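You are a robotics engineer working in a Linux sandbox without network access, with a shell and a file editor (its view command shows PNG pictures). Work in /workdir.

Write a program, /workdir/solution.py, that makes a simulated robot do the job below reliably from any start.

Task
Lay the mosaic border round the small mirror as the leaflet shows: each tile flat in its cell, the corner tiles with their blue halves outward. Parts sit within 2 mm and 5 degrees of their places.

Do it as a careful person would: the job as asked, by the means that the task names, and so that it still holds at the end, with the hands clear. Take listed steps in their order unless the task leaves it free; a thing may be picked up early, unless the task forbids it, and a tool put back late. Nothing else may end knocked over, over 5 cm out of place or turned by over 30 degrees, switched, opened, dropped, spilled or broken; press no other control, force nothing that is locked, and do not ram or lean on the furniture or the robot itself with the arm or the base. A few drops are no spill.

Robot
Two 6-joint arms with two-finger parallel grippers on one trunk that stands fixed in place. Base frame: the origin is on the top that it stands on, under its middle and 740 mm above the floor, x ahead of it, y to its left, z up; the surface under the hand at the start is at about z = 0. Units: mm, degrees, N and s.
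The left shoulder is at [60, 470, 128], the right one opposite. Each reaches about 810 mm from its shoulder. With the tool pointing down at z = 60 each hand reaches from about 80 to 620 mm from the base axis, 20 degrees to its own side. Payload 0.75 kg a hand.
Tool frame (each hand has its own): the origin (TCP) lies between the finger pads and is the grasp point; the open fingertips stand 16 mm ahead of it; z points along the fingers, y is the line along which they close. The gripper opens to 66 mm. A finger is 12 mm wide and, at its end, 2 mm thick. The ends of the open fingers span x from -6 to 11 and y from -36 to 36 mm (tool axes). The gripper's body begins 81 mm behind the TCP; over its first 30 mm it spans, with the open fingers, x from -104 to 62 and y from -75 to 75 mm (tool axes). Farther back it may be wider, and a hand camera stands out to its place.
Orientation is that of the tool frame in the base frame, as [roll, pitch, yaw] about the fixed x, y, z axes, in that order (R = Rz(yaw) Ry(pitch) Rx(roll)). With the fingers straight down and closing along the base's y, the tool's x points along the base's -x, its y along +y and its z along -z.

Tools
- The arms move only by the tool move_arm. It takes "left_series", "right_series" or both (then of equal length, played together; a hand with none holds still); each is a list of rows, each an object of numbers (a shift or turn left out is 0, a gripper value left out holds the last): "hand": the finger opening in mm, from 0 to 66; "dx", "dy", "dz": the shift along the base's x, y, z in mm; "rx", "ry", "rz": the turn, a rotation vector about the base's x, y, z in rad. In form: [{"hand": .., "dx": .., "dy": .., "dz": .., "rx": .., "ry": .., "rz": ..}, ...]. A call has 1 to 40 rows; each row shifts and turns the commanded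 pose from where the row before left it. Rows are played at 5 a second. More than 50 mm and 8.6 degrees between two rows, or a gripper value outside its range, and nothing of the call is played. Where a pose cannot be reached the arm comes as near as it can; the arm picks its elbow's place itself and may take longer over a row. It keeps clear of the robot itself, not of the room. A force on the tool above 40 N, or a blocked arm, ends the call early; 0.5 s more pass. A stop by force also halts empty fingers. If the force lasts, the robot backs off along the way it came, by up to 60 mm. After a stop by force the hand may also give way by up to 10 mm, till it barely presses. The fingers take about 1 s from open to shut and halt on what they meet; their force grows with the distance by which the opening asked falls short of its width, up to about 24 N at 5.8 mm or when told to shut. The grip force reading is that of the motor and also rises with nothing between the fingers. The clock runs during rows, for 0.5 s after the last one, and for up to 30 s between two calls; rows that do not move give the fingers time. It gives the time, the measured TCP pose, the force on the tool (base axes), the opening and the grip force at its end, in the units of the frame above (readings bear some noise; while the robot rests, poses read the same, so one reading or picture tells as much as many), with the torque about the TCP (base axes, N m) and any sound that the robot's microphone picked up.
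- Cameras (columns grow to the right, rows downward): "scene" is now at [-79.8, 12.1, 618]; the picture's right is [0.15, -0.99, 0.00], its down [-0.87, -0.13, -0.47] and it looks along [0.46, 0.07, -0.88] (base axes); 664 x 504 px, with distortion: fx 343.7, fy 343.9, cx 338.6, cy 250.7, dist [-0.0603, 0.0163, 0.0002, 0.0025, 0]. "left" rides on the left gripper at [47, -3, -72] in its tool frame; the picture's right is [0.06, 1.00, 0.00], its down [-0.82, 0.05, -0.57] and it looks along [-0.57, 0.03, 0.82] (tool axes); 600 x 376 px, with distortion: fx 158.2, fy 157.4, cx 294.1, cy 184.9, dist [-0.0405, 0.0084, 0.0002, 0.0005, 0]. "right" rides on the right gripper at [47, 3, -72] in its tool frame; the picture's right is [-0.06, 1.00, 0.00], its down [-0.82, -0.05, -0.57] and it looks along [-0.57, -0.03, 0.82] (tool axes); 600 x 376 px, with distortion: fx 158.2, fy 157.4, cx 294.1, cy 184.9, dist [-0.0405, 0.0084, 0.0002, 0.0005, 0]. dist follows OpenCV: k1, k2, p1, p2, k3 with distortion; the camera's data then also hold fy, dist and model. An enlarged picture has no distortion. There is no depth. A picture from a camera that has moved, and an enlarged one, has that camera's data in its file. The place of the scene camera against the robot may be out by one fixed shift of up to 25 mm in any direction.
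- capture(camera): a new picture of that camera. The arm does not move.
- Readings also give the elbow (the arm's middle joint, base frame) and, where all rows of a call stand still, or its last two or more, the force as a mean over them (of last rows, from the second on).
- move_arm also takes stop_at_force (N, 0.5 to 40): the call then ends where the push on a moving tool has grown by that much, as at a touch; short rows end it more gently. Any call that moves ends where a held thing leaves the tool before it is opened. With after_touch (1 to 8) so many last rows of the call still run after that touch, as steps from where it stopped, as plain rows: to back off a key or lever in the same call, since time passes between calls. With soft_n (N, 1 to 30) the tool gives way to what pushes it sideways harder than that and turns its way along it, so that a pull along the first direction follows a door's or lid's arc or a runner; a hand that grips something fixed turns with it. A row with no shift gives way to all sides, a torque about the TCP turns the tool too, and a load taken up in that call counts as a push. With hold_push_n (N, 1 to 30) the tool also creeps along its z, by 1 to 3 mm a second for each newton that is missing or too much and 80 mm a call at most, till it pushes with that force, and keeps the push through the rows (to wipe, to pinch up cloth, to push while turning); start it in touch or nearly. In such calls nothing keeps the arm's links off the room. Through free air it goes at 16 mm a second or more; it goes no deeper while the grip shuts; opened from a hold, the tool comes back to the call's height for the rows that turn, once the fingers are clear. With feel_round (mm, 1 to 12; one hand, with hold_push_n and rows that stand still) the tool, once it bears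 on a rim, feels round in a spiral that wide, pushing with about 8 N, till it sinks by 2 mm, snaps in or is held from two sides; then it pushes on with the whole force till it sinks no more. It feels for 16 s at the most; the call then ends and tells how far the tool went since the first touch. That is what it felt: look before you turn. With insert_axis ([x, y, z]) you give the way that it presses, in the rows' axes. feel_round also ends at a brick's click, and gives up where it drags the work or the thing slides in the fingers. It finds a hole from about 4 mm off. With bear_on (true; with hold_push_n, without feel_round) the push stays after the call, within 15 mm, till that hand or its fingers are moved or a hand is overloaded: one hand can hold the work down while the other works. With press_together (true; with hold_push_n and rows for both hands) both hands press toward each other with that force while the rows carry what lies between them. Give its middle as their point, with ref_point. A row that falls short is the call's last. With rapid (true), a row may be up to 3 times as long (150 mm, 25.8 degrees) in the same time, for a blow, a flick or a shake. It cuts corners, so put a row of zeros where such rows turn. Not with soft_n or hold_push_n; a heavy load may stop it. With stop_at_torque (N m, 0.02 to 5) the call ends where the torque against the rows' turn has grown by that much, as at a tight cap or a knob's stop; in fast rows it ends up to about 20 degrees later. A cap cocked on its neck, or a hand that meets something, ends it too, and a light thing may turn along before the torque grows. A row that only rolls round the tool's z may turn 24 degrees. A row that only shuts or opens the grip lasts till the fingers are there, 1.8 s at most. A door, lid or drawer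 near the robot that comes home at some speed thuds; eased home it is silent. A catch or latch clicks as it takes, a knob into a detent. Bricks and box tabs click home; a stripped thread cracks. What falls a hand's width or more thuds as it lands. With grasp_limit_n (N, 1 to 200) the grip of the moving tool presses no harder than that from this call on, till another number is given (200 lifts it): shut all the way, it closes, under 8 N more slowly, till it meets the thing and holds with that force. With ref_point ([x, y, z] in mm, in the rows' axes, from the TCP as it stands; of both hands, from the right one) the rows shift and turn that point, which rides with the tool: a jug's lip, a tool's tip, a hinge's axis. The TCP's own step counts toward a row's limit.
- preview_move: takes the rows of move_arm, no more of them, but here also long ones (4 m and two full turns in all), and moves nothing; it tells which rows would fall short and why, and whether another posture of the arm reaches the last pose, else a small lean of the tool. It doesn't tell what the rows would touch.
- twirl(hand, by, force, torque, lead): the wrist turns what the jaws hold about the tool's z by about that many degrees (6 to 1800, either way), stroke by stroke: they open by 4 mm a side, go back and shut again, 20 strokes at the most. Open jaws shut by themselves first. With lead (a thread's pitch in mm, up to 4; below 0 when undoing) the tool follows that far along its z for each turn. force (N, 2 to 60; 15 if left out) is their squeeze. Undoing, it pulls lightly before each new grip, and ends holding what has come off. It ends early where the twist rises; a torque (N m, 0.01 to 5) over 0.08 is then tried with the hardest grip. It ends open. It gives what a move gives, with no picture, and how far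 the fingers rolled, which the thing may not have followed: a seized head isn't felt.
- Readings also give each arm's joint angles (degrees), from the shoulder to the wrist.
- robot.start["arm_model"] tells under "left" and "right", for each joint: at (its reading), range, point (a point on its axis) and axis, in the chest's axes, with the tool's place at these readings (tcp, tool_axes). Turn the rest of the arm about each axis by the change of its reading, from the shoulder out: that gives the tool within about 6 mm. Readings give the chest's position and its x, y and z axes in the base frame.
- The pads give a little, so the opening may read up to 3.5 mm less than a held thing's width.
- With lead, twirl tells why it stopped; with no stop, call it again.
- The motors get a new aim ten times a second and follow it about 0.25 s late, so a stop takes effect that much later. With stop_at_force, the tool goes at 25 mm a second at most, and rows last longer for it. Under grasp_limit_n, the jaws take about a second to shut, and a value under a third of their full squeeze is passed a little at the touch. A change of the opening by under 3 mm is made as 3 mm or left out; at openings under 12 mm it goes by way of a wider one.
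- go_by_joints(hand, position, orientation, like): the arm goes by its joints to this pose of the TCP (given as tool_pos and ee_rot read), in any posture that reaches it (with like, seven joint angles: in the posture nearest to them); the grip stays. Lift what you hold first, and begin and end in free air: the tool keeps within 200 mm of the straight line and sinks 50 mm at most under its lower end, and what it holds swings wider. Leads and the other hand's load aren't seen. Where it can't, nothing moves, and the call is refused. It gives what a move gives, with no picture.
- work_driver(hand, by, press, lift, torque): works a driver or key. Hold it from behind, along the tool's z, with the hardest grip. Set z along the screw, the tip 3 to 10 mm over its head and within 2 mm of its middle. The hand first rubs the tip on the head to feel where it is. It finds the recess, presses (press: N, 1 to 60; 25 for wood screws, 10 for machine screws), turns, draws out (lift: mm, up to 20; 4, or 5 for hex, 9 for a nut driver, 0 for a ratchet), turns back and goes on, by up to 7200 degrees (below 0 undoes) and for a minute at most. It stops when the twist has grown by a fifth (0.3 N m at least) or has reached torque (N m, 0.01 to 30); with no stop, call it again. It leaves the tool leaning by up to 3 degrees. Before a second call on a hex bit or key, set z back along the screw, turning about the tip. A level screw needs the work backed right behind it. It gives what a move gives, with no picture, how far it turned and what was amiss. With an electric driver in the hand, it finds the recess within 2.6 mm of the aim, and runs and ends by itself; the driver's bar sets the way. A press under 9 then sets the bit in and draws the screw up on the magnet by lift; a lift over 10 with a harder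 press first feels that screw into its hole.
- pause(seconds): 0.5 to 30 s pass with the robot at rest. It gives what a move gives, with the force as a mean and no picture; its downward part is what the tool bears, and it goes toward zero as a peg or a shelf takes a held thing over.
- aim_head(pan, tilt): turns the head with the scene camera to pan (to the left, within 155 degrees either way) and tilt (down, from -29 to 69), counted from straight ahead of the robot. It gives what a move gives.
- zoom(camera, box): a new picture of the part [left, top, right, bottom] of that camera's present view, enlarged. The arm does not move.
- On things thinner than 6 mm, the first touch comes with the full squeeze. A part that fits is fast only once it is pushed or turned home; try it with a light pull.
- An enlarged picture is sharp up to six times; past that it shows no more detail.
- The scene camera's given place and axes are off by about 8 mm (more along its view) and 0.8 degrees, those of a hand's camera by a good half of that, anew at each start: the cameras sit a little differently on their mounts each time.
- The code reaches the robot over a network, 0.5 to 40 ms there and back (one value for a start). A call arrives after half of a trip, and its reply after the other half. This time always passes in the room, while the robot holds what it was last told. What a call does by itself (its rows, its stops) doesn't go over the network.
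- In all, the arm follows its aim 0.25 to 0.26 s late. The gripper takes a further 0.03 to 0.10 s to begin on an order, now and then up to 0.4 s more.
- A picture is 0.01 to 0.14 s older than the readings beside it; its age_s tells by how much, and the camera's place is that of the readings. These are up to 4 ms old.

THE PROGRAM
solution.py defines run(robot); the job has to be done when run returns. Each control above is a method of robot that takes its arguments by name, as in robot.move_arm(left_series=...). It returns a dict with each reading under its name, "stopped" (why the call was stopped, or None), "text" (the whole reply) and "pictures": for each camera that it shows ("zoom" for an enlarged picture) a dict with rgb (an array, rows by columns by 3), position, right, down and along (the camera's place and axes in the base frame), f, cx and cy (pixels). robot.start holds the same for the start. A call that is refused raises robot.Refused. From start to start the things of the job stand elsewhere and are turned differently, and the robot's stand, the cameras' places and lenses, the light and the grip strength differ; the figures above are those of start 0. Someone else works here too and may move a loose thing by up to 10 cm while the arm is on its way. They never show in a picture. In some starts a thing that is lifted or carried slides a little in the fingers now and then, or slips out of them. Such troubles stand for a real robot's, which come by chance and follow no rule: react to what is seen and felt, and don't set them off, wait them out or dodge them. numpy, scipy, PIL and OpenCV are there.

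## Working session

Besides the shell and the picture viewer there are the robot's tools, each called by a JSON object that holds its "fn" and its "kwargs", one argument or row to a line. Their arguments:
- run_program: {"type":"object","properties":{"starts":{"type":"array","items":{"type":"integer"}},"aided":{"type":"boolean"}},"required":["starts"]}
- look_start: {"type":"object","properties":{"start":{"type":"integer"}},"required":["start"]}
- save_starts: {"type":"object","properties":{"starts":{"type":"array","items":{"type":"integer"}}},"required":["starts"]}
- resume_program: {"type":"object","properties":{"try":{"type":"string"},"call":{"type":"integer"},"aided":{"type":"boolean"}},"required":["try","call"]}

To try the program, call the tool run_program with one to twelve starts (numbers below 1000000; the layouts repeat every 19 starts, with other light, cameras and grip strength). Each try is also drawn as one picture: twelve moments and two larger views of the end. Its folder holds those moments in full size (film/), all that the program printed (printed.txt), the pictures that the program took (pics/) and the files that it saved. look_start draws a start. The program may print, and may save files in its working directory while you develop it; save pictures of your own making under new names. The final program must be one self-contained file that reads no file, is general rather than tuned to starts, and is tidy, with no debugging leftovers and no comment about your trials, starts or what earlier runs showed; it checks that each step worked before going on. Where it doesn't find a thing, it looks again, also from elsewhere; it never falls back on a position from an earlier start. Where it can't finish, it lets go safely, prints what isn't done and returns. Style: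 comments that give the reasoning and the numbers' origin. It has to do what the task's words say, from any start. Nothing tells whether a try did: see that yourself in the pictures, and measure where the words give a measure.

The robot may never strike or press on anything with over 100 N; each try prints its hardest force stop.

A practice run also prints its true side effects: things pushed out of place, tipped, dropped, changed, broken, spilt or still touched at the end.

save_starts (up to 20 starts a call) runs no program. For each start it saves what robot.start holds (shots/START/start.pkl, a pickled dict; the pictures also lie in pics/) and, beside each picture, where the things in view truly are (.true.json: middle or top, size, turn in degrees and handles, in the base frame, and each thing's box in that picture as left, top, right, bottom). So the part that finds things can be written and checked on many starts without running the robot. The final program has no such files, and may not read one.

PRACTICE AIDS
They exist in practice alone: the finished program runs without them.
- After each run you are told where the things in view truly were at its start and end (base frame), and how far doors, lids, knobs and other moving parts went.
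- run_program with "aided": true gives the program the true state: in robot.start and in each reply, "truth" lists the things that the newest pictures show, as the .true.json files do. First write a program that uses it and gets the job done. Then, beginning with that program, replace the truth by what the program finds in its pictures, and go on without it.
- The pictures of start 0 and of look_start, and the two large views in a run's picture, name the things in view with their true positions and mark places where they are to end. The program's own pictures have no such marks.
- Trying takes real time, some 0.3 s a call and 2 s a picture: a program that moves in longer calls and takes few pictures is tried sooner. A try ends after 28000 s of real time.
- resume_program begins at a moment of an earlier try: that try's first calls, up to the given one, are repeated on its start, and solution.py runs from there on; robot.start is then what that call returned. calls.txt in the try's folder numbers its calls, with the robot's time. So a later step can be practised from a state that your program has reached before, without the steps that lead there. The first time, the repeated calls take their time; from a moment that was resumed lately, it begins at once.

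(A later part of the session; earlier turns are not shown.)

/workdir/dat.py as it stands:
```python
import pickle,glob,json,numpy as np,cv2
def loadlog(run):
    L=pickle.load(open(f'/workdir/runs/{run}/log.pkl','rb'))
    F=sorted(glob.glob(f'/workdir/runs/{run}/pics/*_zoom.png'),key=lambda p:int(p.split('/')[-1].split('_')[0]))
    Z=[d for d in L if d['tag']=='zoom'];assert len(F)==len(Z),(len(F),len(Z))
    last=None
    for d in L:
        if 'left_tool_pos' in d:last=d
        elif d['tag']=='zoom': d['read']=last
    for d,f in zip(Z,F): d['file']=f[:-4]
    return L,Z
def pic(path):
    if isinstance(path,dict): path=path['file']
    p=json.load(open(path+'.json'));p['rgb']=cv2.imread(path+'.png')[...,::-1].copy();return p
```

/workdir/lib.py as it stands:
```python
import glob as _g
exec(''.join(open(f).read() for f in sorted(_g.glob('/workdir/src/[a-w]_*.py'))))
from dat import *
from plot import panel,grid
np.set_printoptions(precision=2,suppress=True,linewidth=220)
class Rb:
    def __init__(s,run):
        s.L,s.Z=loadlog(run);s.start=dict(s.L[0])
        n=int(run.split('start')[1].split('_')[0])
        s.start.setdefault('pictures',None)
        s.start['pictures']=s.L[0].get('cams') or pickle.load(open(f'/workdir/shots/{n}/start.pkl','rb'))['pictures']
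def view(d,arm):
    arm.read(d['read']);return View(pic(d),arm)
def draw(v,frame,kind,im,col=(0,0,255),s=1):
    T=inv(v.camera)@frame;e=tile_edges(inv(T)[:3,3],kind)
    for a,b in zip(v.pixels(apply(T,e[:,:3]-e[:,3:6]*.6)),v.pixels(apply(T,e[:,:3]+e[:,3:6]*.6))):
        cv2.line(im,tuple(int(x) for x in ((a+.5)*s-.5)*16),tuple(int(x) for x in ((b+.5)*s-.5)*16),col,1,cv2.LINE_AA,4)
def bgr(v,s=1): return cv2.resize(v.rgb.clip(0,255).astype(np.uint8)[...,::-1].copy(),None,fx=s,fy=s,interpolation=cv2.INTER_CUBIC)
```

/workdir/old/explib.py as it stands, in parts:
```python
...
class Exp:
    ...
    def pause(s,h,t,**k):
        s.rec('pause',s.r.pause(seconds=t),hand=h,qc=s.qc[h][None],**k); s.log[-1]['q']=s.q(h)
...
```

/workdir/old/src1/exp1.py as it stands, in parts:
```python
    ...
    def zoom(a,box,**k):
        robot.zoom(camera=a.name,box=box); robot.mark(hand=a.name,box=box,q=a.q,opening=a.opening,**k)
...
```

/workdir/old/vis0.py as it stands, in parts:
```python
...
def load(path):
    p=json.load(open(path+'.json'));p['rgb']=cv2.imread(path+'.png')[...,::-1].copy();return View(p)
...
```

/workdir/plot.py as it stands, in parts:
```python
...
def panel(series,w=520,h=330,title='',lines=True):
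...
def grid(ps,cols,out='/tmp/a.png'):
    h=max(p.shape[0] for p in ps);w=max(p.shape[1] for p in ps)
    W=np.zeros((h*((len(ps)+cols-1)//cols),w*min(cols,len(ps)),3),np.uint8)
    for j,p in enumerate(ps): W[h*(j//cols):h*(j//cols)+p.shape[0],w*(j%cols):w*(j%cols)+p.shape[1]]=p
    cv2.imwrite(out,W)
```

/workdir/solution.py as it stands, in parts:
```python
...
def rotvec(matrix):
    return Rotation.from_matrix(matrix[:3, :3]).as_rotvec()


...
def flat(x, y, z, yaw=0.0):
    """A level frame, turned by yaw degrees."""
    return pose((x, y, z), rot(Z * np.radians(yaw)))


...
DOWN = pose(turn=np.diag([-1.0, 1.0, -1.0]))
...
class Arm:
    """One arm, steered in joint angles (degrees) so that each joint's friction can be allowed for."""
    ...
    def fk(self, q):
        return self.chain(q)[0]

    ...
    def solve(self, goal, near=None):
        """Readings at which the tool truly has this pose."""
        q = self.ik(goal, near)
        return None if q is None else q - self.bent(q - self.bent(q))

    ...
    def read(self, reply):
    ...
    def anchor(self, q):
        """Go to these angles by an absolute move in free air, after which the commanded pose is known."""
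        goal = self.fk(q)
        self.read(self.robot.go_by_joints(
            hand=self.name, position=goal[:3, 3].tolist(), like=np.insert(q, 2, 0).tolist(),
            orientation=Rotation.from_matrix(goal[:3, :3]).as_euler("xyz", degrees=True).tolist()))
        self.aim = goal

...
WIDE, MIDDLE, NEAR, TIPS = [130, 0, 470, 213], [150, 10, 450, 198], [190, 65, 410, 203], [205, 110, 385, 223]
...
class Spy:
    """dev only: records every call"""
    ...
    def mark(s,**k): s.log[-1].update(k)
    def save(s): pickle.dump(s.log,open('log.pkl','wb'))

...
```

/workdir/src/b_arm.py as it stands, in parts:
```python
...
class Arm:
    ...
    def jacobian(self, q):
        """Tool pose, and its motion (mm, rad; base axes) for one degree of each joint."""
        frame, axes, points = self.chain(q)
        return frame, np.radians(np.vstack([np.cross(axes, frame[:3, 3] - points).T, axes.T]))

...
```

```bash
cd /workdir && cat > t5.py <<'EOF'
from lib import *
import sys
L=pickle.load(open('runs/%s/log.pkl'%sys.argv[1],'rb'))
prev=None;pc=0;pp=None
for d in L:
    if 'exp' in d:
        p=np.array(d['left_tool_pos'])
        if prev is not None: print(d['exp'],'dt %.1f'%(d['clock']-pc),'dq',d['q']-prev,'dp',p-pp,('q-aim %s'%(d['q']-d['aimq'])) if 'aimq' in d else '')
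        prev=d['q'];pc=d['clock'];pp=p
EOF
python3 t5.py 010_start0 | cut -c1-150 | awk 'NR<=105 || (NR>105 && NR<=185)'
```

```text
zero dt 0.7 dq [ 0.   -0.02  0.05  0.   -0.03  0.  ] dp [-0.1  0.1 -0.1] 
zero dt 0.8 dq [ 0.01  0.    0.04  0.   -0.04  0.01] dp [-0.1  0.  -0.2] 
zero dt 0.7 dq [ 0.   -0.02  0.05 -0.   -0.03 -0.09] dp [-0.1  0.1 -0.1] 
zero dt 0.7 dq [-0. -0.  0.  0. -0. -0.] dp [0. 0. 0.] 
zero dt 0.7 dq [ 0.03  0.05 -0.06 -0.05  0.1   0.05] dp [-0.1  0.  -0.1] 
zero dt 0.8 dq [-0.   -0.07  0.16 -0.   -0.08 -0.  ] dp [-0.2  0.4 -0.2] 
zero dt 0.7 dq [ 0.    0.01  0.01 -0.   -0.02  0.  ] dp [ 0.   0.  -0.1] 
zero dt 0.7 dq [ 0.01 -0.01  0.02  0.   -0.01  0.01] dp [-0.1  0.   0. ] 
zero dt 0.7 dq [ 0.01 -0.    0.03  0.   -0.02  0.01] dp [-0.1  0.  -0.1] 
tiny dt 0.8 dq [-0.01 -0.01  0.04 -0.   -0.03 -0.01] dp [ 0.   0.1 -0.1] 
tiny dt 0.7 dq [ 0.01 -0.01  0.02  0.   -0.01  0.01] dp [-0.1  0.   0. ] 
tiny dt 0.7 dq [ 0.    0.01  0.01 -0.   -0.02  0.  ] dp [ 0.   0.  -0.1] 
tiny dt 0.8 dq [0. 0. 0. 0. 0. 0.] dp [0. 0. 0.] 
tiny dt 0.7 dq [ 0.01 -0.01  0.02  0.   -0.01  0.01] dp [-0.1  0.   0. ] 
tiny dt 0.7 dq [ 0.    0.01  0.01 -0.   -0.02  0.  ] dp [ 0.   0.  -0.1] 
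tiny dt 0.7 dq [ 0.01 -0.01  0.02  0.   -0.01  0.01] dp [-0.1  0.   0. ] 
tiny dt 0.8 dq [0. 0. 0. 0. 0. 0.] dp [0. 0. 0.] 
tiny dt 0.7 dq [0. 0. 0. 0. 0. 0.] dp [0. 0. 0.] 
tiny dt 0.7 dq [ 0.    0.05 -0.06  0.    0.01  0.  ] dp [ 0.1 -0.2 -0.1] 
tiny dt 0.7 dq [ 0.01 -0.01  0.02  0.   -0.01  0.01] dp [-0.1  0.   0. ] 
tiny dt 0.8 dq [0. 0. 0. 0. 0. 0.] dp [0. 0. 0.] 
tiny dt 0.7 dq [0. 0. 0. 0. 0. 0.] dp [0. 0. 0.] 
tiny dt 0.7 dq [0. 0. 0. 0. 0. 0.] dp [0. 0. 0.] 
tiny dt 0.7 dq [ 0.01 -0.01  0.02  0.   -0.01  0.01] dp [-0.1  0.   0. ] 
tiny dt 0.8 dq [ 0.    0.01  0.01 -0.   -0.02  0.  ] dp [ 0.   0.  -0.1] 
tiny dt 0.7 dq [0. 0. 0. 0. 0. 0.] dp [0. 0. 0.] 
tiny dt 0.7 dq [0. 0. 0. 0. 0. 0.] dp [0. 0. 0.] 
tiny dt 0.7 dq [0. 0. 0. 0. 0. 0.] dp [0. 0. 0.] 
tiny dt 0.8 dq [0. 0. 0. 0. 0. 0.] dp [0. 0. 0.] 
re dt 0.7 dq [ 0.01 -0.01  0.02  0.   -0.01  0.01] dp [-0.1  0.   0. ] q-aim [ 0.07  0.91  0.56 -0.07 -0.22  0.08]
tiny8 dt 2.1 dq [0. 0. 0. 0. 0. 0.] dp [0. 0. 0.] 
tiny8 dt 2.1 dq [0. 0. 0. 0. 0. 0.] dp [0. 0. 0.] 
tiny8 dt 2.2 dq [ 0.01  0.02 -0.03  0.    0.01  0.01] dp [ 0.  -0.1  0. ] 
tiny8 dt 2.1 dq [ 0.01 -0.01  0.02  0.   -0.01  0.01] dp [-0.1  0.   0. ] 
tiny8 dt 2.1 dq [0. 0. 0. 0. 0. 0.] dp [0. 0. 0.] 
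tiny8 dt 2.1 dq [0. 0. 0. 0. 0. 0.] dp [0. 0. 0.] 
tiny8 dt 2.2 dq [0. 0. 0. 0. 0. 0.] dp [0. 0. 0.] 
tiny8 dt 2.1 dq [-0.  0.  0.  0. -0. -0.] dp [0. 0. 0.] 
tiny8 dt 2.1 dq [0. 0. 0. 0. 0. 0.] dp [0. 0. 0.] 
tiny8 dt 2.1 dq [-0.   -0.01 -0.01  0.    0.02 -0.  ] dp [0.  0.  0.1] 
tiny8 dt 2.2 dq [-0.02 -0.04  0.06  0.05 -0.11 -0.03] dp [ 0.  -0.1  0. ] 
tiny8 dt 2.1 dq [0. 0. 0. 0. 0. 0.] dp [0. 0. 0.] 
tiny8 dt 2.1 dq [0. 0. 0. 0. 0. 0.] dp [0. 0. 0.] 
tiny8 dt 2.1 dq [-0. -0.  0. -0. -0. -0.] dp [0. 0. 0.] 
tiny8 dt 2.2 dq [0. 0. 0. 0. 0. 0.] dp [0. 0. 0.] 
tiny8 dt 2.1 dq [0. 0. 0. 0. 0. 0.] dp [0. 0. 0.] 
tiny8 dt 2.1 dq [0. 0. 0. 0. 0. 0.] dp [0. 0. 0.] 
tiny8 dt 2.1 dq [0. 0. 0. 0. 0. 0.] dp [0. 0. 0.] 
tiny8 dt 2.1 dq [ 0.   -0.01 -0.01 -0.    0.02  0.  ] dp [0.  0.  0.1] 
tiny8 dt 2.2 dq [0. 0. 0. 0. 0. 0.] dp [0. 0. 0.] 
re dt 0.7 dq [0. 0. 0. 0. 0. 0.] dp [0. 0. 0.] q-aim [ 0.07  0.87  0.59 -0.01 -0.29  0.07]
tinyr dt 0.7 dq [0. 0. 0. 0. 0. 0.] dp [0. 0. 0.] 
tinyr dt 0.8 dq [0. 0. 0. 0. 0. 0.] dp [0. 0. 0.] 
tinyr dt 0.7 dq [0. 0. 0. 0. 0. 0.] dp [0. 0. 0.] 
tinyr dt 0.7 dq [0. 0. 0. 0. 0. 0.] dp [0. 0. 0.] 
tinyr dt 0.7 dq [0. 0. 0. 0. 0. 0.] dp [0. 0. 0.] 
tinyr dt 0.8 dq [0. 0. 0. 0. 0. 0.] dp [0. 0. 0.] 
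tinyr dt 0.7 dq [0. 0. 0. 0. 0. 0.] dp [0. 0. 0.] 
tinyr dt 0.7 dq [-0.01  0.   -0.03 -0.    0.02 -0.01] dp [0.1 0.  0.1] 
tinyr dt 0.8 dq [ 0.01  0.02 -0.03  0.    0.01  0.01] dp [ 0.  -0.1  0. ] 
tinyr dt 0.7 dq [-0.01  0.   -0.03 -0.    0.02 -0.01] dp [0.1 0.  0.1] 
tinyr dt 0.7 dq [ 0. -0.  0. -0. -0.  0.] dp [0. 0. 0.] 
tinyr dt 0.7 dq [0. 0. 0. 0. 0. 0.] dp [0. 0. 0.] 
tinyr dt 0.7 dq [-0.01  0.01 -0.02 -0.    0.01 -0.01] dp [0.1 0.  0. ] 
tinyr dt 0.8 dq [ 0.   -0.01 -0.01 -0.    0.02  0.  ] dp [0.  0.  0.1] 
tinyr dt 0.7 dq [0. 0. 0. 0. 0. 0.] dp [0. 0. 0.] 
tinyr dt 0.7 dq [-0.01  0.01 -0.02 -0.    0.01 -0.01] dp [0.1 0.  0. ] 
tinyr dt 0.8 dq [-0.   0.  -0.   0.  -0.   0.1] dp [0. 0. 0.] 
tinyr dt 0.7 dq [0. 0. 0. 0. 0. 0.] dp [0. 0. 0.] 
tinyr dt 0.7 dq [0. 0. 0. 0. 0. 0.] dp [0. 0. 0.] 
tinyr dt 0.7 dq [-0.01  0.   -0.03 -0.    0.02 -0.01] dp [0.1 0.  0.1] 
re dt 0.8 dq [0. 0. 0. 0. 0. 0.] dp [0. 0. 0.] q-aim [ 0.02  0.91  0.44 -0.01 -0.19  0.12]
z5 dt 0.7 dq [ 0.03  0.   -0.13 -0.04  0.58  0.04] dp [-0.8  1.1  0.7] 
z5 dt 0.7 dq [ 0.01 -0.01  0.03 -0.01 -0.38  0.02] dp [ 0.6 -1.  -0.1] 
z5 dt 0.7 dq [ 0.02 -0.04  0.02  0.02  0.39  0.01] dp [-0.9  1.1  0.3] 
z5 dt 0.8 dq [-0.04  0.03 -0.05  0.07 -0.29 -0.06] dp [ 0.7 -1.   0. ] 
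z5 dt 0.7 dq [ 0.    0.02 -0.19 -0.02  0.39  0.01] dp [-0.2  0.4  0.8] 
z5 dt 0.7 dq [-0.01  0.01 -0.05 -0.02 -0.33 -0.1 ] dp [ 0.8 -1.1  0.1] 
z5 dt 0.7 dq [ 0.01 -0.07  0.13 -0.02  0.16  0.01] dp [-0.6  1.  -0.1] 
z5 dt 0.8 dq [-0.02  0.07 -0.1   0.02 -0.2  -0.03] dp [ 0.7 -0.9 -0.1] 
z5 dt 0.7 dq [ 0.05  0.   -0.03  0.01  0.39  0.04] dp [-1.   0.8  0.2] 
z5 dt 0.7 dq [ 0.01 -0.   -0.02 -0.03 -0.12  0.12] dp [ 0.3 -0.4  0.1] 
z5 dt 0.7 dq [-0.02 -0.02  0.02  0.03  0.14 -0.03] dp [-0.3  0.5  0.1] 
z5 dt 0.8 dq [ 0.    0.03 -0.05 -0.03 -0.12  0.01] dp [ 0.4 -0.5  0. ] 
z5 dt 0.7 dq [-0.01 -0.01 -0.    0.03  0.15 -0.02] dp [-0.3  0.4  0.1] 
z5 dt 0.8 dq [-0.03 -0.02  0.02  0.02 -0.23 -0.03] dp [ 0.5 -0.5  0. ] 
z5 dt 0.7 dq [ 0.01 -0.03  0.05 -0.02  0.2   0.01] dp [-0.5  0.8  0. ] 
z5 dt 0.8 dq [ 0.03  0.02 -0.08 -0.02 -0.3  -0.06] dp [ 0.6 -1.3  0.2] 
z5 dt 0.7 dq [-0.    0.03 -0.06  0.01  0.39 -0.01] dp [-0.6  0.9  0.1] 
z5 dt 0.7 dq [-0.01  0.01  0.   -0.01 -0.37 -0.01] dp [ 0.8 -1.  -0.1] 
z5 dt 0.7 dq [ 0.04 -0.02 -0.03 -0.07  0.35  0.05] dp [-0.6  0.9  0.3] 
z5 dt 0.8 dq [-0.02  0.02  0.01  0.07 -0.33 -0.03] dp [ 0.5 -1.  -0.2] 
same dt 0.7 dq [-0.    0.01  0.01  0.   -0.02 -0.  ] dp [ 0.   0.  -0.1] q-aim [ 0.07  0.93 -0.04 -0.01  0.28  0.06]
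same dt 0.7 dq [-0.01 -0.01  0.05 -0.   -0.04 -0.01] dp [ 0.   0.1 -0.2] q-aim [ 0.06  0.92  0.01 -0.01  0.24  0.06]
same dt 0.7 dq [ 0.   -0.02  0.05  0.   -0.03  0.  ] dp [-0.1  0.1 -0.1] q-aim [ 0.06  0.9   0.06 -0.01  0.2   0.06]
same dt 0.8 dq [-0.01 -0.01  0.04 -0.   -0.03 -0.01] dp [ 0.   0.1 -0.1] q-aim [ 0.06  0.89  0.1  -0.01  0.18  0.06]
same dt 0.7 dq [-0.01  0.01 -0.02 -0.    0.01 -0.01] dp [0.1 0.  0. ] q-aim [ 0.05  0.9   0.08 -0.01  0.18  0.04]
same dt 0.7 dq [-0.01 -0.01  0.05 -0.   -0.04 -0.01] dp [ 0.   0.1 -0.2] q-aim [ 0.04  0.9   0.13 -0.01  0.14  0.04]
same dt 0.7 dq [ 0.01 -0.    0.03  0.   -0.02  0.01] dp [-0.1  0.  -0.1] q-aim [ 0.05  0.89  0.16 -0.01  0.12  0.05]
same dt 0.8 dq [-0.01 -0.02  0.03 -0.   -0.01 -0.01] dp [0.  0.1 0. ] q-aim [ 0.04  0.88  0.18 -0.01  0.11  0.04]
same dt 0.7 dq [ 0.02  0.06 -0.08 -0.05  0.1   0.04] dp [ 0.   0.  -0.1] q-aim [ 0.07  0.94  0.11 -0.07  0.21  0.08]
same dt 0.7 dq [ 0.    0.01  0.01 -0.   -0.02  0.  ] dp [ 0.   0.  -0.1] q-aim [ 0.07  0.94  0.12 -0.07  0.19  0.08]
j4 dt 0.7 dq [-0.01 -0.01  0.04 -0.   -0.03 -0.01] dp [ 0.   0.1 -0.1] q-aim [ 0.06  0.93  0.15 -0.07  0.11  0.07]
j4 dt 0.8 dq [ 0.01 -0.01  0.02  0.   -0.01  0.11] dp [-0.1  0.   0. ] q-aim [ 0.07  0.92  0.17 -0.06  0.04  0.18]
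j4 dt 0.7 dq [-0.01  0.02  0.01 -0.   -0.03 -0.01] dp [ 0.1  0.  -0.2] q-aim [ 0.06  0.94  0.18 -0.06 -0.05  0.17]
j4 dt 0.7 dq [ 0.   -0.02  0.05  0.   -0.03  0.  ] dp [-0.1  0.1 -0.1] q-aim [ 0.06  0.92  0.23 -0.06 -0.14  0.17]
j4 dt 0.8 dq [-0.01 -0.01  0.04 -0.   -0.03 -0.01] dp [ 0.   0.1 -0.1] q-aim [ 0.06  0.91  0.27 -0.06 -0.23  0.17]
j4 dt 0.7 dq [ 0.    0.01  0.01 -0.   -0.02  0.  ] dp [ 0.   0.  -0.1] q-aim [ 0.06  0.92  0.28 -0.06 -0.3   0.17]
j4 dt 0.7 dq [-0.03  0.01 -0.01  0.09  0.06 -0.06] dp [-0.1  0.1  0. ] q-aim [ 0.02  0.92  0.27  0.02 -0.31  0.11]
j4 dt 0.7 dq [ 0.06  0.05  0.13 -0.11 -0.    0.08] dp [-0.4  0.5 -1. ] q-aim [ 0.08  0.97  0.39 -0.08 -0.37  0.19]
j4 dt 0.7 dq [-0.04  0.02 -0.03  0.09  0.06 -0.07] dp [0.  0.1 0. ] q-aim [ 0.04  0.99  0.36  0.   -0.37  0.13]
j4 dt 0.8 dq [ 0.01 -0.01  0.02  0.   -0.01  0.01] dp [-0.1  0.   0. ] q-aim [ 0.05  0.98  0.38  0.   -0.43  0.14]
j4 dt 0.7 dq [-0.01 -0.02  0.03 -0.   -0.01 -0.01] dp [0.  0.1 0. ] q-aim [ 0.04  0.96  0.41  0.   -0.38  0.13]
j4 dt 0.7 dq [-0.    0.01  0.01  0.   -0.02 -0.  ] dp [ 0.   0.  -0.1] q-aim [ 0.04  0.97  0.42  0.   -0.34  0.13]
j4 dt 0.8 dq [0. 0. 0. 0. 0. 0.] dp [0. 0. 0.] q-aim [ 0.04  0.97  0.42  0.   -0.28  0.13]
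j4 dt 0.7 dq [ 0.   -0.01 -0.01 -0.    0.02  0.  ] dp [0.  0.  0.1] q-aim [ 0.04  0.96  0.41  0.   -0.2   0.13]
j4 dt 0.7 dq [0. 0. 0. 0. 0. 0.] dp [0. 0. 0.] q-aim [ 0.04  0.96  0.41  0.   -0.14  0.13]
j4 dt 0.7 dq [ 0.   -0.01 -0.01 -0.    0.02  0.  ] dp [0.  0.  0.1] q-aim [ 0.04  0.96  0.39  0.   -0.07  0.13]
j4 dt 0.8 dq [0. 0. 0. 0. 0. 0.] dp [0. 0. 0.] q-aim [ 0.04  0.96  0.39  0.   -0.01  0.13]
j4 dt 0.7 dq [ 0.01  0.02 -0.03  0.    0.01  0.01] dp [ 0.  -0.1  0. ] q-aim [0.05 0.97 0.37 0.   0.06 0.14]
j4 dt 0.7 dq [ 0.01  0.01 -0.04 -0.    0.03 -0.09] dp [ 0.  -0.1  0.1] q-aim [0.05 0.99 0.33 0.   0.15 0.04]
j4 dt 0.7 dq [-0.01  0.01 -0.04  0.06 -0.06  0.08] dp [ 0.1 -0.4  0.1] q-aim [0.05 1.   0.29 0.06 0.15 0.12]
j4 dt 0.8 dq [0. 0. 0. 0. 0. 0.] dp [0. 0. 0.] q-aim [0.05 1.   0.29 0.06 0.21 0.12]
j4 dt 0.7 dq [-0.01  0.01 -0.02 -0.    0.01 -0.01] dp [0.1 0.  0. ] q-aim [0.03 1.01 0.27 0.06 0.28 0.11]
j4 dt 0.7 dq [ 0.04 -0.03  0.05 -0.09 -0.07  0.06] dp [0. 0. 0.] q-aim [ 0.07  0.97  0.33 -0.03  0.27  0.17]
j4 dt 0.8 dq [-0.03 -0.03  0.05  0.05 -0.1  -0.04] dp [ 0.1 -0.1  0. ] q-aim [0.05 0.94 0.38 0.02 0.22 0.13]
j4 dt 0.7 dq [-0.01  0.   -0.03 -0.    0.02 -0.01] dp [0.1 0.  0.1] q-aim [0.03 0.95 0.35 0.02 0.31 0.12]
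j4 dt 0.7 dq [-0.01  0.02 -0.09 -0.    0.07 -0.01] dp [ 0.2 -0.1  0.3] q-aim [0.02 0.97 0.26 0.02 0.44 0.11]
j4 dt 0.7 dq [-0.02 -0.   -0.05  0.05 -0.03 -0.04] dp [ 0.2 -0.3  0.3] q-aim [-0.    0.96  0.2   0.08  0.47  0.07]
j4 dt 0.7 dq [ 0.01  0.03 -0.06  0.    0.04  0.01] dp [ 0.  -0.2  0.1] q-aim [0.01 0.99 0.14 0.08 0.57 0.08]
j4 dt 0.8 dq [ 0.   -0.02  0.06  0.   -0.05  0.  ] dp [-0.1  0.1 -0.2] q-aim [0.01 0.97 0.21 0.08 0.58 0.09]
j4 dt 0.7 dq [-0.    0.03 -0.04 -0.    0.02 -0.  ] dp [ 0.1 -0.1  0. ] q-aim [0.01 1.   0.16 0.08 0.65 0.08]
j4 dt 0.7 dq [-0.02 -0.05  0.05  0.05 -0.09 -0.03] dp [ 0.  -0.1  0.1] q-aim [-0.01  0.95  0.22  0.13  0.5   0.05]
j4 dt 0.7 dq [-0.    0.03 -0.04 -0.    0.02 -0.  ] dp [ 0.1 -0.1  0. ] q-aim [-0.01  0.98  0.17  0.13  0.46  0.05]
j4 dt 0.8 dq [-0.    0.02 -0.05 -0.    0.03 -0.  ] dp [ 0.1 -0.1  0.1] q-aim [-0.02  1.    0.12  0.13  0.43  0.05]
j4 dt 0.7 dq [ 0.01  0.02 -0.03  0.    0.01  0.01] dp [ 0.  -0.1  0. ] q-aim [-0.01  1.02  0.1   0.13  0.38  0.05]
j4 dt 0.7 dq [ 0.02 -0.01 -0.   -0.03 -0.12  0.03] dp [ 0.2 -0.4  0.1] q-aim [0.01 1.01 0.09 0.1  0.2  0.08]
j4 dt 0.7 dq [-0.01 -0.01  0.04 -0.   -0.03 -0.01] dp [ 0.   0.1 -0.1] q-aim [0.   0.99 0.13 0.1  0.11 0.07]
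j4 dt 0.8 dq [ 0.01 -0.    0.03  0.   -0.02  0.01] dp [-0.1  0.  -0.1] q-aim [0.01 0.99 0.16 0.1  0.03 0.08]
j4 dt 0.7 dq [-0.01 -0.01  0.04 -0.   -0.03 -0.01] dp [ 0.   0.1 -0.1] q-aim [ 0.01  0.98  0.19  0.1  -0.06  0.08]
j4 dt 0.7 dq [-0.01 -0.01  0.04 -0.   -0.03 -0.01] dp [ 0.   0.1 -0.1] q-aim [ 0.    0.97  0.23  0.1  -0.14  0.07]
j4 dt 0.7 dq [0. 0. 0. 0. 0. 0.] dp [0. 0. 0.] q-aim [ 0.    0.97  0.23  0.1  -0.2   0.07]
j3 dt 0.8 dq [ 0.   -0.02  0.05  0.   -0.03  0.  ] dp [-0.1  0.1 -0.1] q-aim [ 0.01  0.95  0.28  0.04 -0.24  0.08]
j3 dt 0.7 dq [0. 0. 0. 0. 0. 0.] dp [0. 0. 0.] q-aim [ 0.01  0.95  0.28 -0.02 -0.24  0.08]
j3 dt 0.7 dq [-0.04  0.02 -0.02  0.09  0.05 -0.07] dp [ 0.   0.1 -0.1] q-aim [-0.04  0.97  0.27  0.   -0.19  0.01]
j3 dt 0.7 dq [ 0.03  0.05 -0.06 -0.05  0.1   0.05] dp [-0.1  0.  -0.1] q-aim [-0.01  1.02  0.21 -0.11 -0.1   0.06]
j3 dt 0.8 dq [-0.01 -0.01  0.04 -0.   -0.03 -0.01] dp [ 0.   0.1 -0.1] q-aim [-0.01  1.01  0.24 -0.17 -0.12  0.05]
j3 dt 0.7 dq [ 0.01 -0.01  0.02  0.   -0.01  0.01] dp [-0.1  0.   0. ] q-aim [-0.    1.    0.26 -0.23 -0.13  0.06]
j3 dt 0.7 dq [ 0.01 -0.03  0.05  0.27  0.13  0.04] dp [-1.2  0.1  0. ] q-aim [ 0.01  0.97  0.31 -0.02  0.01  0.1 ]
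j3 dt 0.8 dq [0. 0. 0. 0. 0. 0.] dp [0. 0. 0.] q-aim [ 0.01  0.97  0.31 -0.08  0.01  0.1 ]
j3 dt 0.7 dq [ 0.   -0.01 -0.01 -0.    0.02  0.  ] dp [0.  0.  0.1] q-aim [ 0.01  0.97  0.3  -0.14  0.02  0.1 ]
j3 dt 0.7 dq [0. 0. 0. 0. 0. 0.] dp [0. 0. 0.] q-aim [ 0.01  0.97  0.3  -0.2   0.02  0.1 ]
j3 dt 0.8 dq [-0.03  0.05 -0.08  0.09  0.08 -0.05] dp [ 0.  -0.1  0. ] q-aim [-0.02  1.02  0.22 -0.06  0.11  0.04]
j3 dt 0.7 dq [0. 0. 0. 0. 0. 0.] dp [0. 0. 0.] q-aim [-0.02  1.02  0.22  0.    0.11  0.04]
j3 dt 0.7 dq [-0. -0.  0. -0. -0.  0.] dp [0. 0. 0.] q-aim [-0.02  1.02  0.22  0.06  0.11  0.04]
j3 dt 0.7 dq [ 0.   -0.01 -0.01 -0.    0.02  0.  ] dp [0.  0.  0.1] q-aim [-0.02  1.01  0.21  0.12  0.12  0.04]
j3 dt 0.8 dq [0. 0. 0. 0. 0. 0.] dp [0. 0. 0.] q-aim [-0.02  1.01  0.21  0.18  0.12  0.04]
j3 dt 0.7 dq [ 0.01  0.02 -0.03  0.    0.01  0.01] dp [ 0.  -0.1  0. ] q-aim [-0.02  1.03  0.18  0.24  0.13  0.05]
j3 dt 0.7 dq [-0.01  0.01 -0.03 -0.    0.02 -0.11] dp [0.1 0.  0.1] q-aim [-0.03  1.03  0.15  0.3   0.16 -0.06]
j3 dt 0.7 dq [ 0.01  0.03 -0.07 -0.37  0.05  0.1 ] dp [1.1 0.5 0.1] q-aim [-0.02  1.07  0.08 -0.01  0.21  0.05]
j3 dt 0.8 dq [ 0.01 -0.01  0.02  0.   -0.01  0.01] dp [-0.1  0.   0. ] q-aim [-0.01  1.06  0.1   0.05  0.2   0.06]
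j3 dt 0.7 dq [0. 0. 0. 0. 0. 0.] dp [0. 0. 0.] q-aim [-0.01  1.06  0.1   0.11  0.2   0.06]
j3 dt 0.7 dq [-0.    0.01  0.01  0.   -0.02 -0.  ] dp [ 0.   0.  -0.1] q-aim [-0.01  1.06  0.11  0.17  0.19  0.06]
j3 dt 0.8 dq [0. 0. 0. 0. 0. 0.] dp [0. 0. 0.] q-aim [-0.01  1.06  0.11  0.23  0.19  0.06]
j3 dt 0.7 dq [0. 0. 0. 0. 0. 0.] dp [0. 0. 0.] q-aim [-0.01  1.06  0.11  0.29  0.19  0.06]
j3 dt 0.7 dq [0. 0. 0. 0. 0. 0.] dp [0. 0. 0.] q-aim [-0.01  1.06  0.11  0.35  0.19  0.06]
j3 dt 0.7 dq [0. 0. 0. 0. 0. 0.] dp [0. 0. 0.] q-aim [-0.01  1.06  0.11  0.41  0.19  0.06]
j3 dt 0.7 dq [ 0.02 -0.    0.05 -0.37 -0.03  0.01] dp [ 0.9  0.7 -0.2] q-aim [0.01 1.06 0.16 0.1  0.16 0.07]
j3 dt 0.8 dq [-0.01 -0.01  0.04 -0.   -0.03 -0.01] dp [ 0.   0.1 -0.1] q-aim [0.   1.05 0.19 0.16 0.13 0.06]
j3 dt 0.7 dq [0. 0. 0. 0. 0. 0.] dp [0. 0. 0.] q-aim [0.   1.05 0.19 0.22 0.13 0.06]
j3 dt 0.7 dq [-0.01 -0.02  0.03 -0.   -0.01 -0.01] dp [0.  0.1 0. ] q-aim [-0.    1.03  0.22  0.28  0.12  0.06]
j3 dt 0.7 dq [ 0.01  0.02 -0.03  0.    0.01  0.01] dp [ 0.  -0.1  0. ] q-aim [0.   1.05 0.19 0.34 0.13 0.06]
j3 dt 0.8 dq [ 0. -0.  0. -0. -0.  0.] dp [0. 0. 0.] q-aim [0.   1.05 0.19 0.28 0.13 0.06]
j3 dt 0.7 dq [-0.01  0.01 -0.02 -0.    0.01 -0.01] dp [0.1 0.  0. ] q-aim [-0.01  1.06  0.18  0.22  0.14  0.05]
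j3 dt 0.7 dq [0. 0. 0. 0. 0. 0.] dp [0. 0. 0.] q-aim [-0.01  1.06  0.18  0.16  0.14  0.05]
j3 dt 0.8 dq [ 0.    0.01  0.01 -0.   -0.02  0.  ] dp [ 0.   0.  -0.1] q-aim [-0.01  1.06  0.19  0.1   0.12  0.05]
j3 dt 0.7 dq [0. 0. 0. 0. 0. 0.] dp [0. 0. 0.] q-aim [-0.01  1.06  0.19  0.04  0.12  0.05]
j3 dt 0.7 dq [ 0.04 -0.03  0.06 -0.09 -0.07  0.06] dp [0. 0. 0.] q-aim [ 0.03  1.03  0.24 -0.11  0.05  0.11]
j3 dt 0.7 dq [ 0.01 -0.01  0.02  0.   -0.01  0.01] dp [-0.1  0.   0. ] q-aim [ 0.04  1.02  0.26 -0.17  0.04  0.12]
j3 dt 0.8 dq [ 0.03  0.    0.02  0.   -0.02  0.03] dp [-0.2 -0.1 -0.1] q-aim [ 0.07  1.02  0.28 -0.23  0.02  0.15]
j3 dt 0.7 dq [ 0.    0.01 -0.    0.05 -0.1  -0.01] dp [ 0.  -0.4 -0.1] q-aim [ 0.07  1.03  0.27 -0.24 -0.07  0.14]
j3 dt 0.7 dq [ 0.   -0.02  0.05  0.   -0.03  0.  ] dp [-0.1  0.1 -0.1] q-aim [ 0.07  1.01  0.33 -0.3  -0.11  0.15]
j5 dt 0.7 dq [0. 0. 0. 0. 0. 0.] dp [0. 0. 0.] q-aim [ 0.07  1.01  0.33 -0.3  -0.11  0.07]
j5 dt 0.8 dq [-0.03  0.01 -0.01  0.09  0.06 -0.06] dp [-0.1  0.1  0. ] q-aim [ 0.04  1.02  0.31 -0.21 -0.05 -0.07]
j5 dt 0.7 dq [ 0.   -0.02  0.05  0.   -0.03  0.  ] dp [-0.1  0.1 -0.1] q-aim [ 0.04  1.    0.37 -0.21 -0.08 -0.15]
```

```bash
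cd /workdir && cat > exp/e2.py <<'EOF'

def run(robot):
    robot=Spy(robot)
    try:
        arms=[Arm(robot,n) for n in ('left','right')]
        arms[1].anchor(arms[1].solve(flat(400,-400,240)@DOWN))
        a=arms[0]
        q0=a.solve(flat(300,80,110)@DOWN)
        def to(q,tag,extra=0):
            aim=a.fk(q)
            shift, turn = aim[:3, 3] - a.aim[:3, 3], rotvec(aim[:3, :3] @ a.aim[:3, :3].T)
            rows=[dict(zip(("dx", "dy", "dz", "rx", "ry", "rz"), np.r_[shift, turn].tolist()))]+[{'dz':0.0}]*extra
            a.aim=aim
            a.read(robot.move_arm(left_series=rows)); robot.mark(exp=tag,q=a.q,aimq=q)
        for j,s,n in ((4,.05,16),(3,.05,12),(5,.08,10),(1,.15,12),(0,.04,10)):
            a.anchor(q0+[0,-3,0,0,0,0]);a.anchor(q0)
            robot.pause(seconds=10)
            q=q0.copy()
            for d in [1]*n+[-1]*2*n+[1]*n:
                q=q.copy();q[j]+=d*s; to(q,'j%d'%j)
        r=robot.zoom(camera='left',box=NEAR);print({k:v for k,v in r['pictures']['zoom'].items() if k!='rgb'})
        print(robot.move_arm(left_series=[{'dz':1.0}])['text'])
    finally: robot.save()
EOF
cat src/[a-x]_*.py exp/e2.py > solution.py
```

```text
(no output)
```

{"fn": "run_program", "kwargs": {
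  "starts": [0],
  "aided": true
}}

```text
start 0: the program ran to its end; ended at 237 s after 258 calls; force stops 0; side effects: none; picture: runs/011_start0/film.png
truly, at the start (base frame, mm): small mirror board middle [290.0, 13.0, 17.0], turned -2.0 degrees; two-colour corner tile middle [210.0, 333.0, 13.0], turned -26.0 degrees; two-colour corner tile middle [405.0, -213.0, 16.0], turned -91.0 degrees; two-colour corner tile middle [447.0, -58.0, 16.0], turned -11.0 degrees; two-colour corner tile middle [388.0, 337.0, 14.0], turned 45.0 degrees; teal mosaic tile middle [422.0, 227.0, 16.0], turned -138.0 degrees; yellow mosaic tile middle [235.0, 216.0, 16.0], turned 108.0 degrees; blue mosaic tile middle [441.0, -157.0, 16.0], turned -62.0 degrees; teal mosaic tile middle [206.0, -204.0, 12.0], turned 80.0 degrees; yellow mosaic tile middle [384.0, -159.0, 16.0], turned 46.0 degrees; blue mosaic tile middle [216.0, 283.0, 16.0], turned -5.0 degrees; white mosaic tile middle [427.0, 146.0, 16.0], turned 113.0 degrees; teal mosaic tile middle [311.0, -291.0, 16.0], turned -50.0 degrees; yellow mosaic tile middle [265.0, -129.0, 16.0], turned 63.0 degrees; blue mosaic tile middle [335.0, 229.0, 16.0], turned -86.0 degrees; teal mosaic tile middle [335.0, 163.0, 16.0], turned -99.0 degrees
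truly, at the end (base frame, mm): small mirror board middle [290.0, 13.0, 17.0], turned -2.0 degrees; two-colour corner tile middle [210.0, 333.0, 13.0], turned -26.0 degrees; two-colour corner tile middle [405.0, -213.0, 16.0], turned -91.0 degrees; two-colour corner tile middle [447.0, -58.0, 16.0], turned -11.0 degrees; two-colour corner tile middle [388.0, 337.0, 14.0], turned 45.0 degrees; teal mosaic tile middle [422.0, 227.0, 16.0], turned -138.0 degrees; yellow mosaic tile middle [235.0, 216.0, 16.0], turned 108.0 degrees; blue mosaic tile middle [441.0, -157.0, 16.0], turned -62.0 degrees; teal mosaic tile middle [206.0, -204.0, 12.0], turned 80.0 degrees; yellow mosaic tile middle [384.0, -159.0, 16.0], turned 46.0 degrees; blue mosaic tile middle [216.0, 283.0, 16.0], turned -5.0 degrees; white mosaic tile middle [427.0, 146.0, 16.0], turned 113.0 degrees; teal mosaic tile middle [311.0, -291.0, 16.0], turned -50.0 degrees; yellow mosaic tile middle [265.0, -129.0, 16.0], turned 63.0 degrees; blue mosaic tile middle [335.0, 229.0, 16.0], turned -86.0 degrees; teal mosaic tile middle [335.0, 163.0, 16.0], turned -99.0 degrees
{'position': array([254.4,  78.4, 174.4]), 'right': array([-0.06,  1.  ,  0.02]), 'down': array([0.82, 0.04, 0.57]), 'along': array([ 0.57,  0.05, -0.82]), 'f': 414.8, 'cx': 284.0, 'cy': 327.9, 'age_s': 0.017}
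clock: 237.4
left_tool_pos: [299.9, 82.2, 101.9]
left_ee_rot: [179.2, -0.4, -179.9]
left_ft_force: [0.1, 0.6, 0.3]
left_wrist_torque: [-0.1, -0.03, -0.01]
left_opening: 65.9
left_finger_force: 0.0
left_joint angles: [58.3, 22.6, 0.0, 83.0, -0.1, 75.4, 58.4]
left_elbow: [149.0, 324.9, 382.1]
right_tool_pos: [400.2, -399.8, 234.5]
right_ee_rot: [-179.7, -1.1, -179.9]
right_ft_force: [0.1, -0.1, 0.2]
right_wrist_torque: [-0.02, -0.01, -0.01]
right_opening: 65.9
right_finger_force: 0.1
right_joint angles: [11.6, -1.5, 0.0, 90.7, 0.0, 92.1, 11.5]
right_elbow: [110.0, -459.9, 430.0]
left joints allow a turn about the tool's z of: [230.0, -110.0]
chest position: [0.1, -0.1, 128.2]
chest axes: [[1.0, 0.0, 0.0], [0.0, 1.0, 0.0], [0.0, 0.0, 1.0]]
head pan, tilt: [8.6, 62.0]
```

```bash
cd /workdir && cat > t6.py <<'EOF'
from lib import *
import sys
L=pickle.load(open('runs/%s/log.pkl'%sys.argv[1],'rb'))
ps=[]
for j in (4,3,5,1,0):
    D=[d for d in L if d.get('exp')=='j%d'%j]
    A=np.array([d['aimq'] for d in D]);Q=np.array([d['q'] for d in D]);P=np.array([d['left_tool_pos'] for d in D])
    ps.append(panel([(A[:,j]-A[0,j],Q[:,j]-A[0,j])],title='j%d q vs aim'%j))
    ps.append(panel([Q[:,k]-Q[0,k] for k in range(6)]+[A[:,j]-A[0,j]],title='all joints'))
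    ps.append(panel([P[:,k]-P[0,k] for k in range(3)],title='xyz'))
grid(ps,3)
EOF
python3 t6.py 011_start0
```

```text
(no output)
```

View /tmp/a.png

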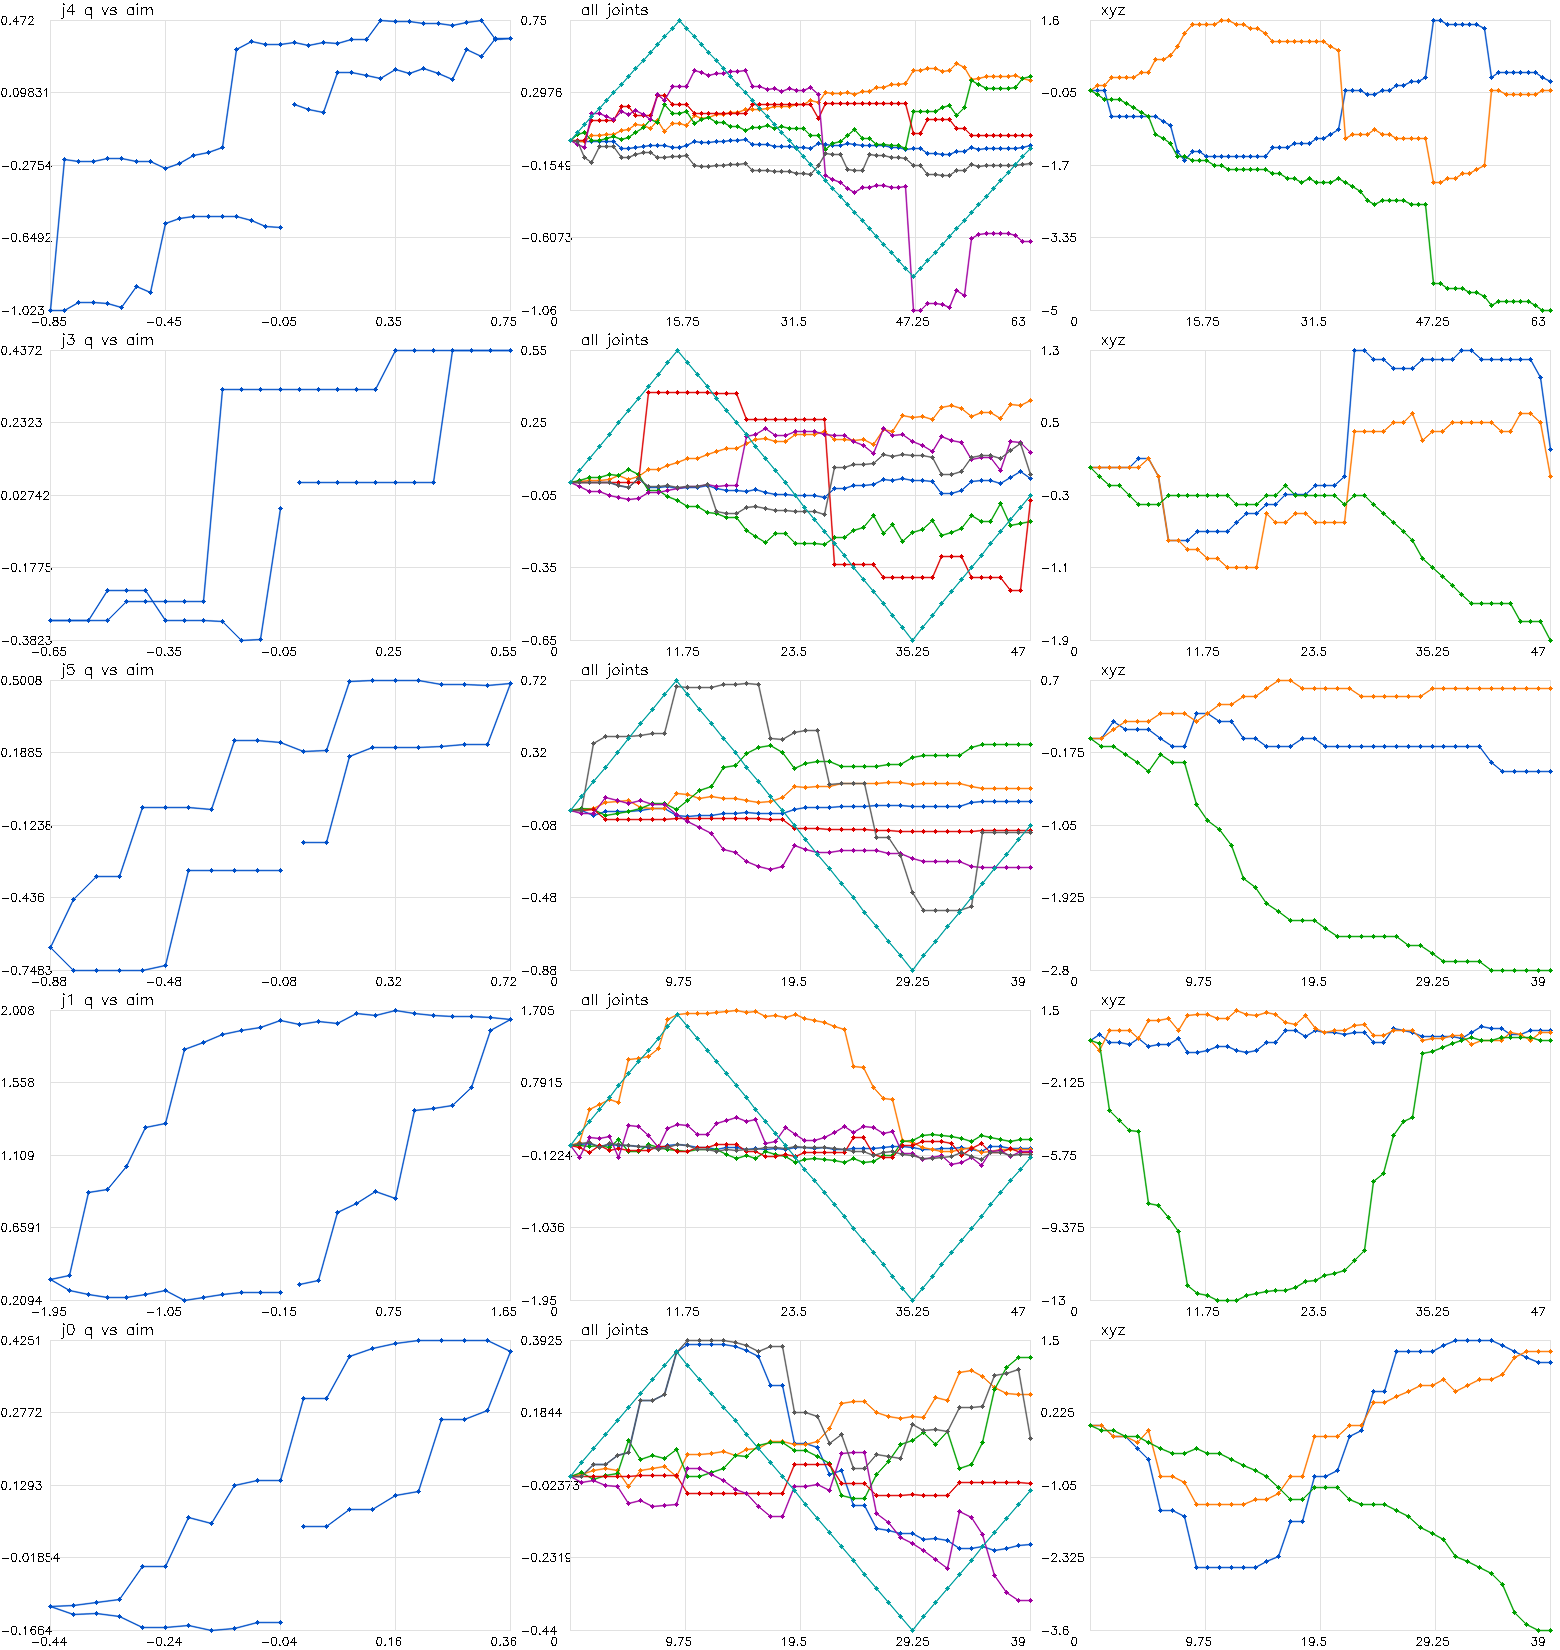

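```bash
cd /workdir && cat > t7.py <<'EOF'
from lib import *
import sys
L=pickle.load(open('runs/%s/log.pkl'%sys.argv[1],'rb'))
class R: pass
r=R();r.start=dict(L[0]);r.start['pictures']=L[0]['cams'];a=Arm(r,'left')
ps=[]
for j in (4,3,5,1,0):
    D=[d for d in L if d.get('exp')=='j%d'%j]
    A=np.array([d['aimq'] for d in D]);Q=np.array([d['q'] for d in D])
    T=[]
    for d in D:
        fr,J=a.jacobian(d['q']);J=np.degrees(J);J[:3]/=1000
        T.append(J.T@np.r_[d['left_ft_force'],d['left_wrist_torque']])
    T=np.array(T)
    ps.append(panel([T[:,j]],title='j%d torque'%j))
    ps.append(panel([(A[:,j]-Q[:,j],T[:,j])],title='torque vs aim-q'))
    ps.append(panel([A[:,j]-Q[:,j]],title='aim-q'))
grid(ps,3)
EOF
python3 t7.py 011_start0; cat runs/011_start0/pics/*zoom.json
```

```text
{"position": [254.4, 78.4, 174.4], "right": [-0.0618, 0.998, 0.0157], "down": [0.8203, 0.0419, 0.5705], "along": [0.5687, 0.0482, -0.8211], "f": 414.8, "cx": 284.0, "cy": 327.9, "age_s": 0.017}
```

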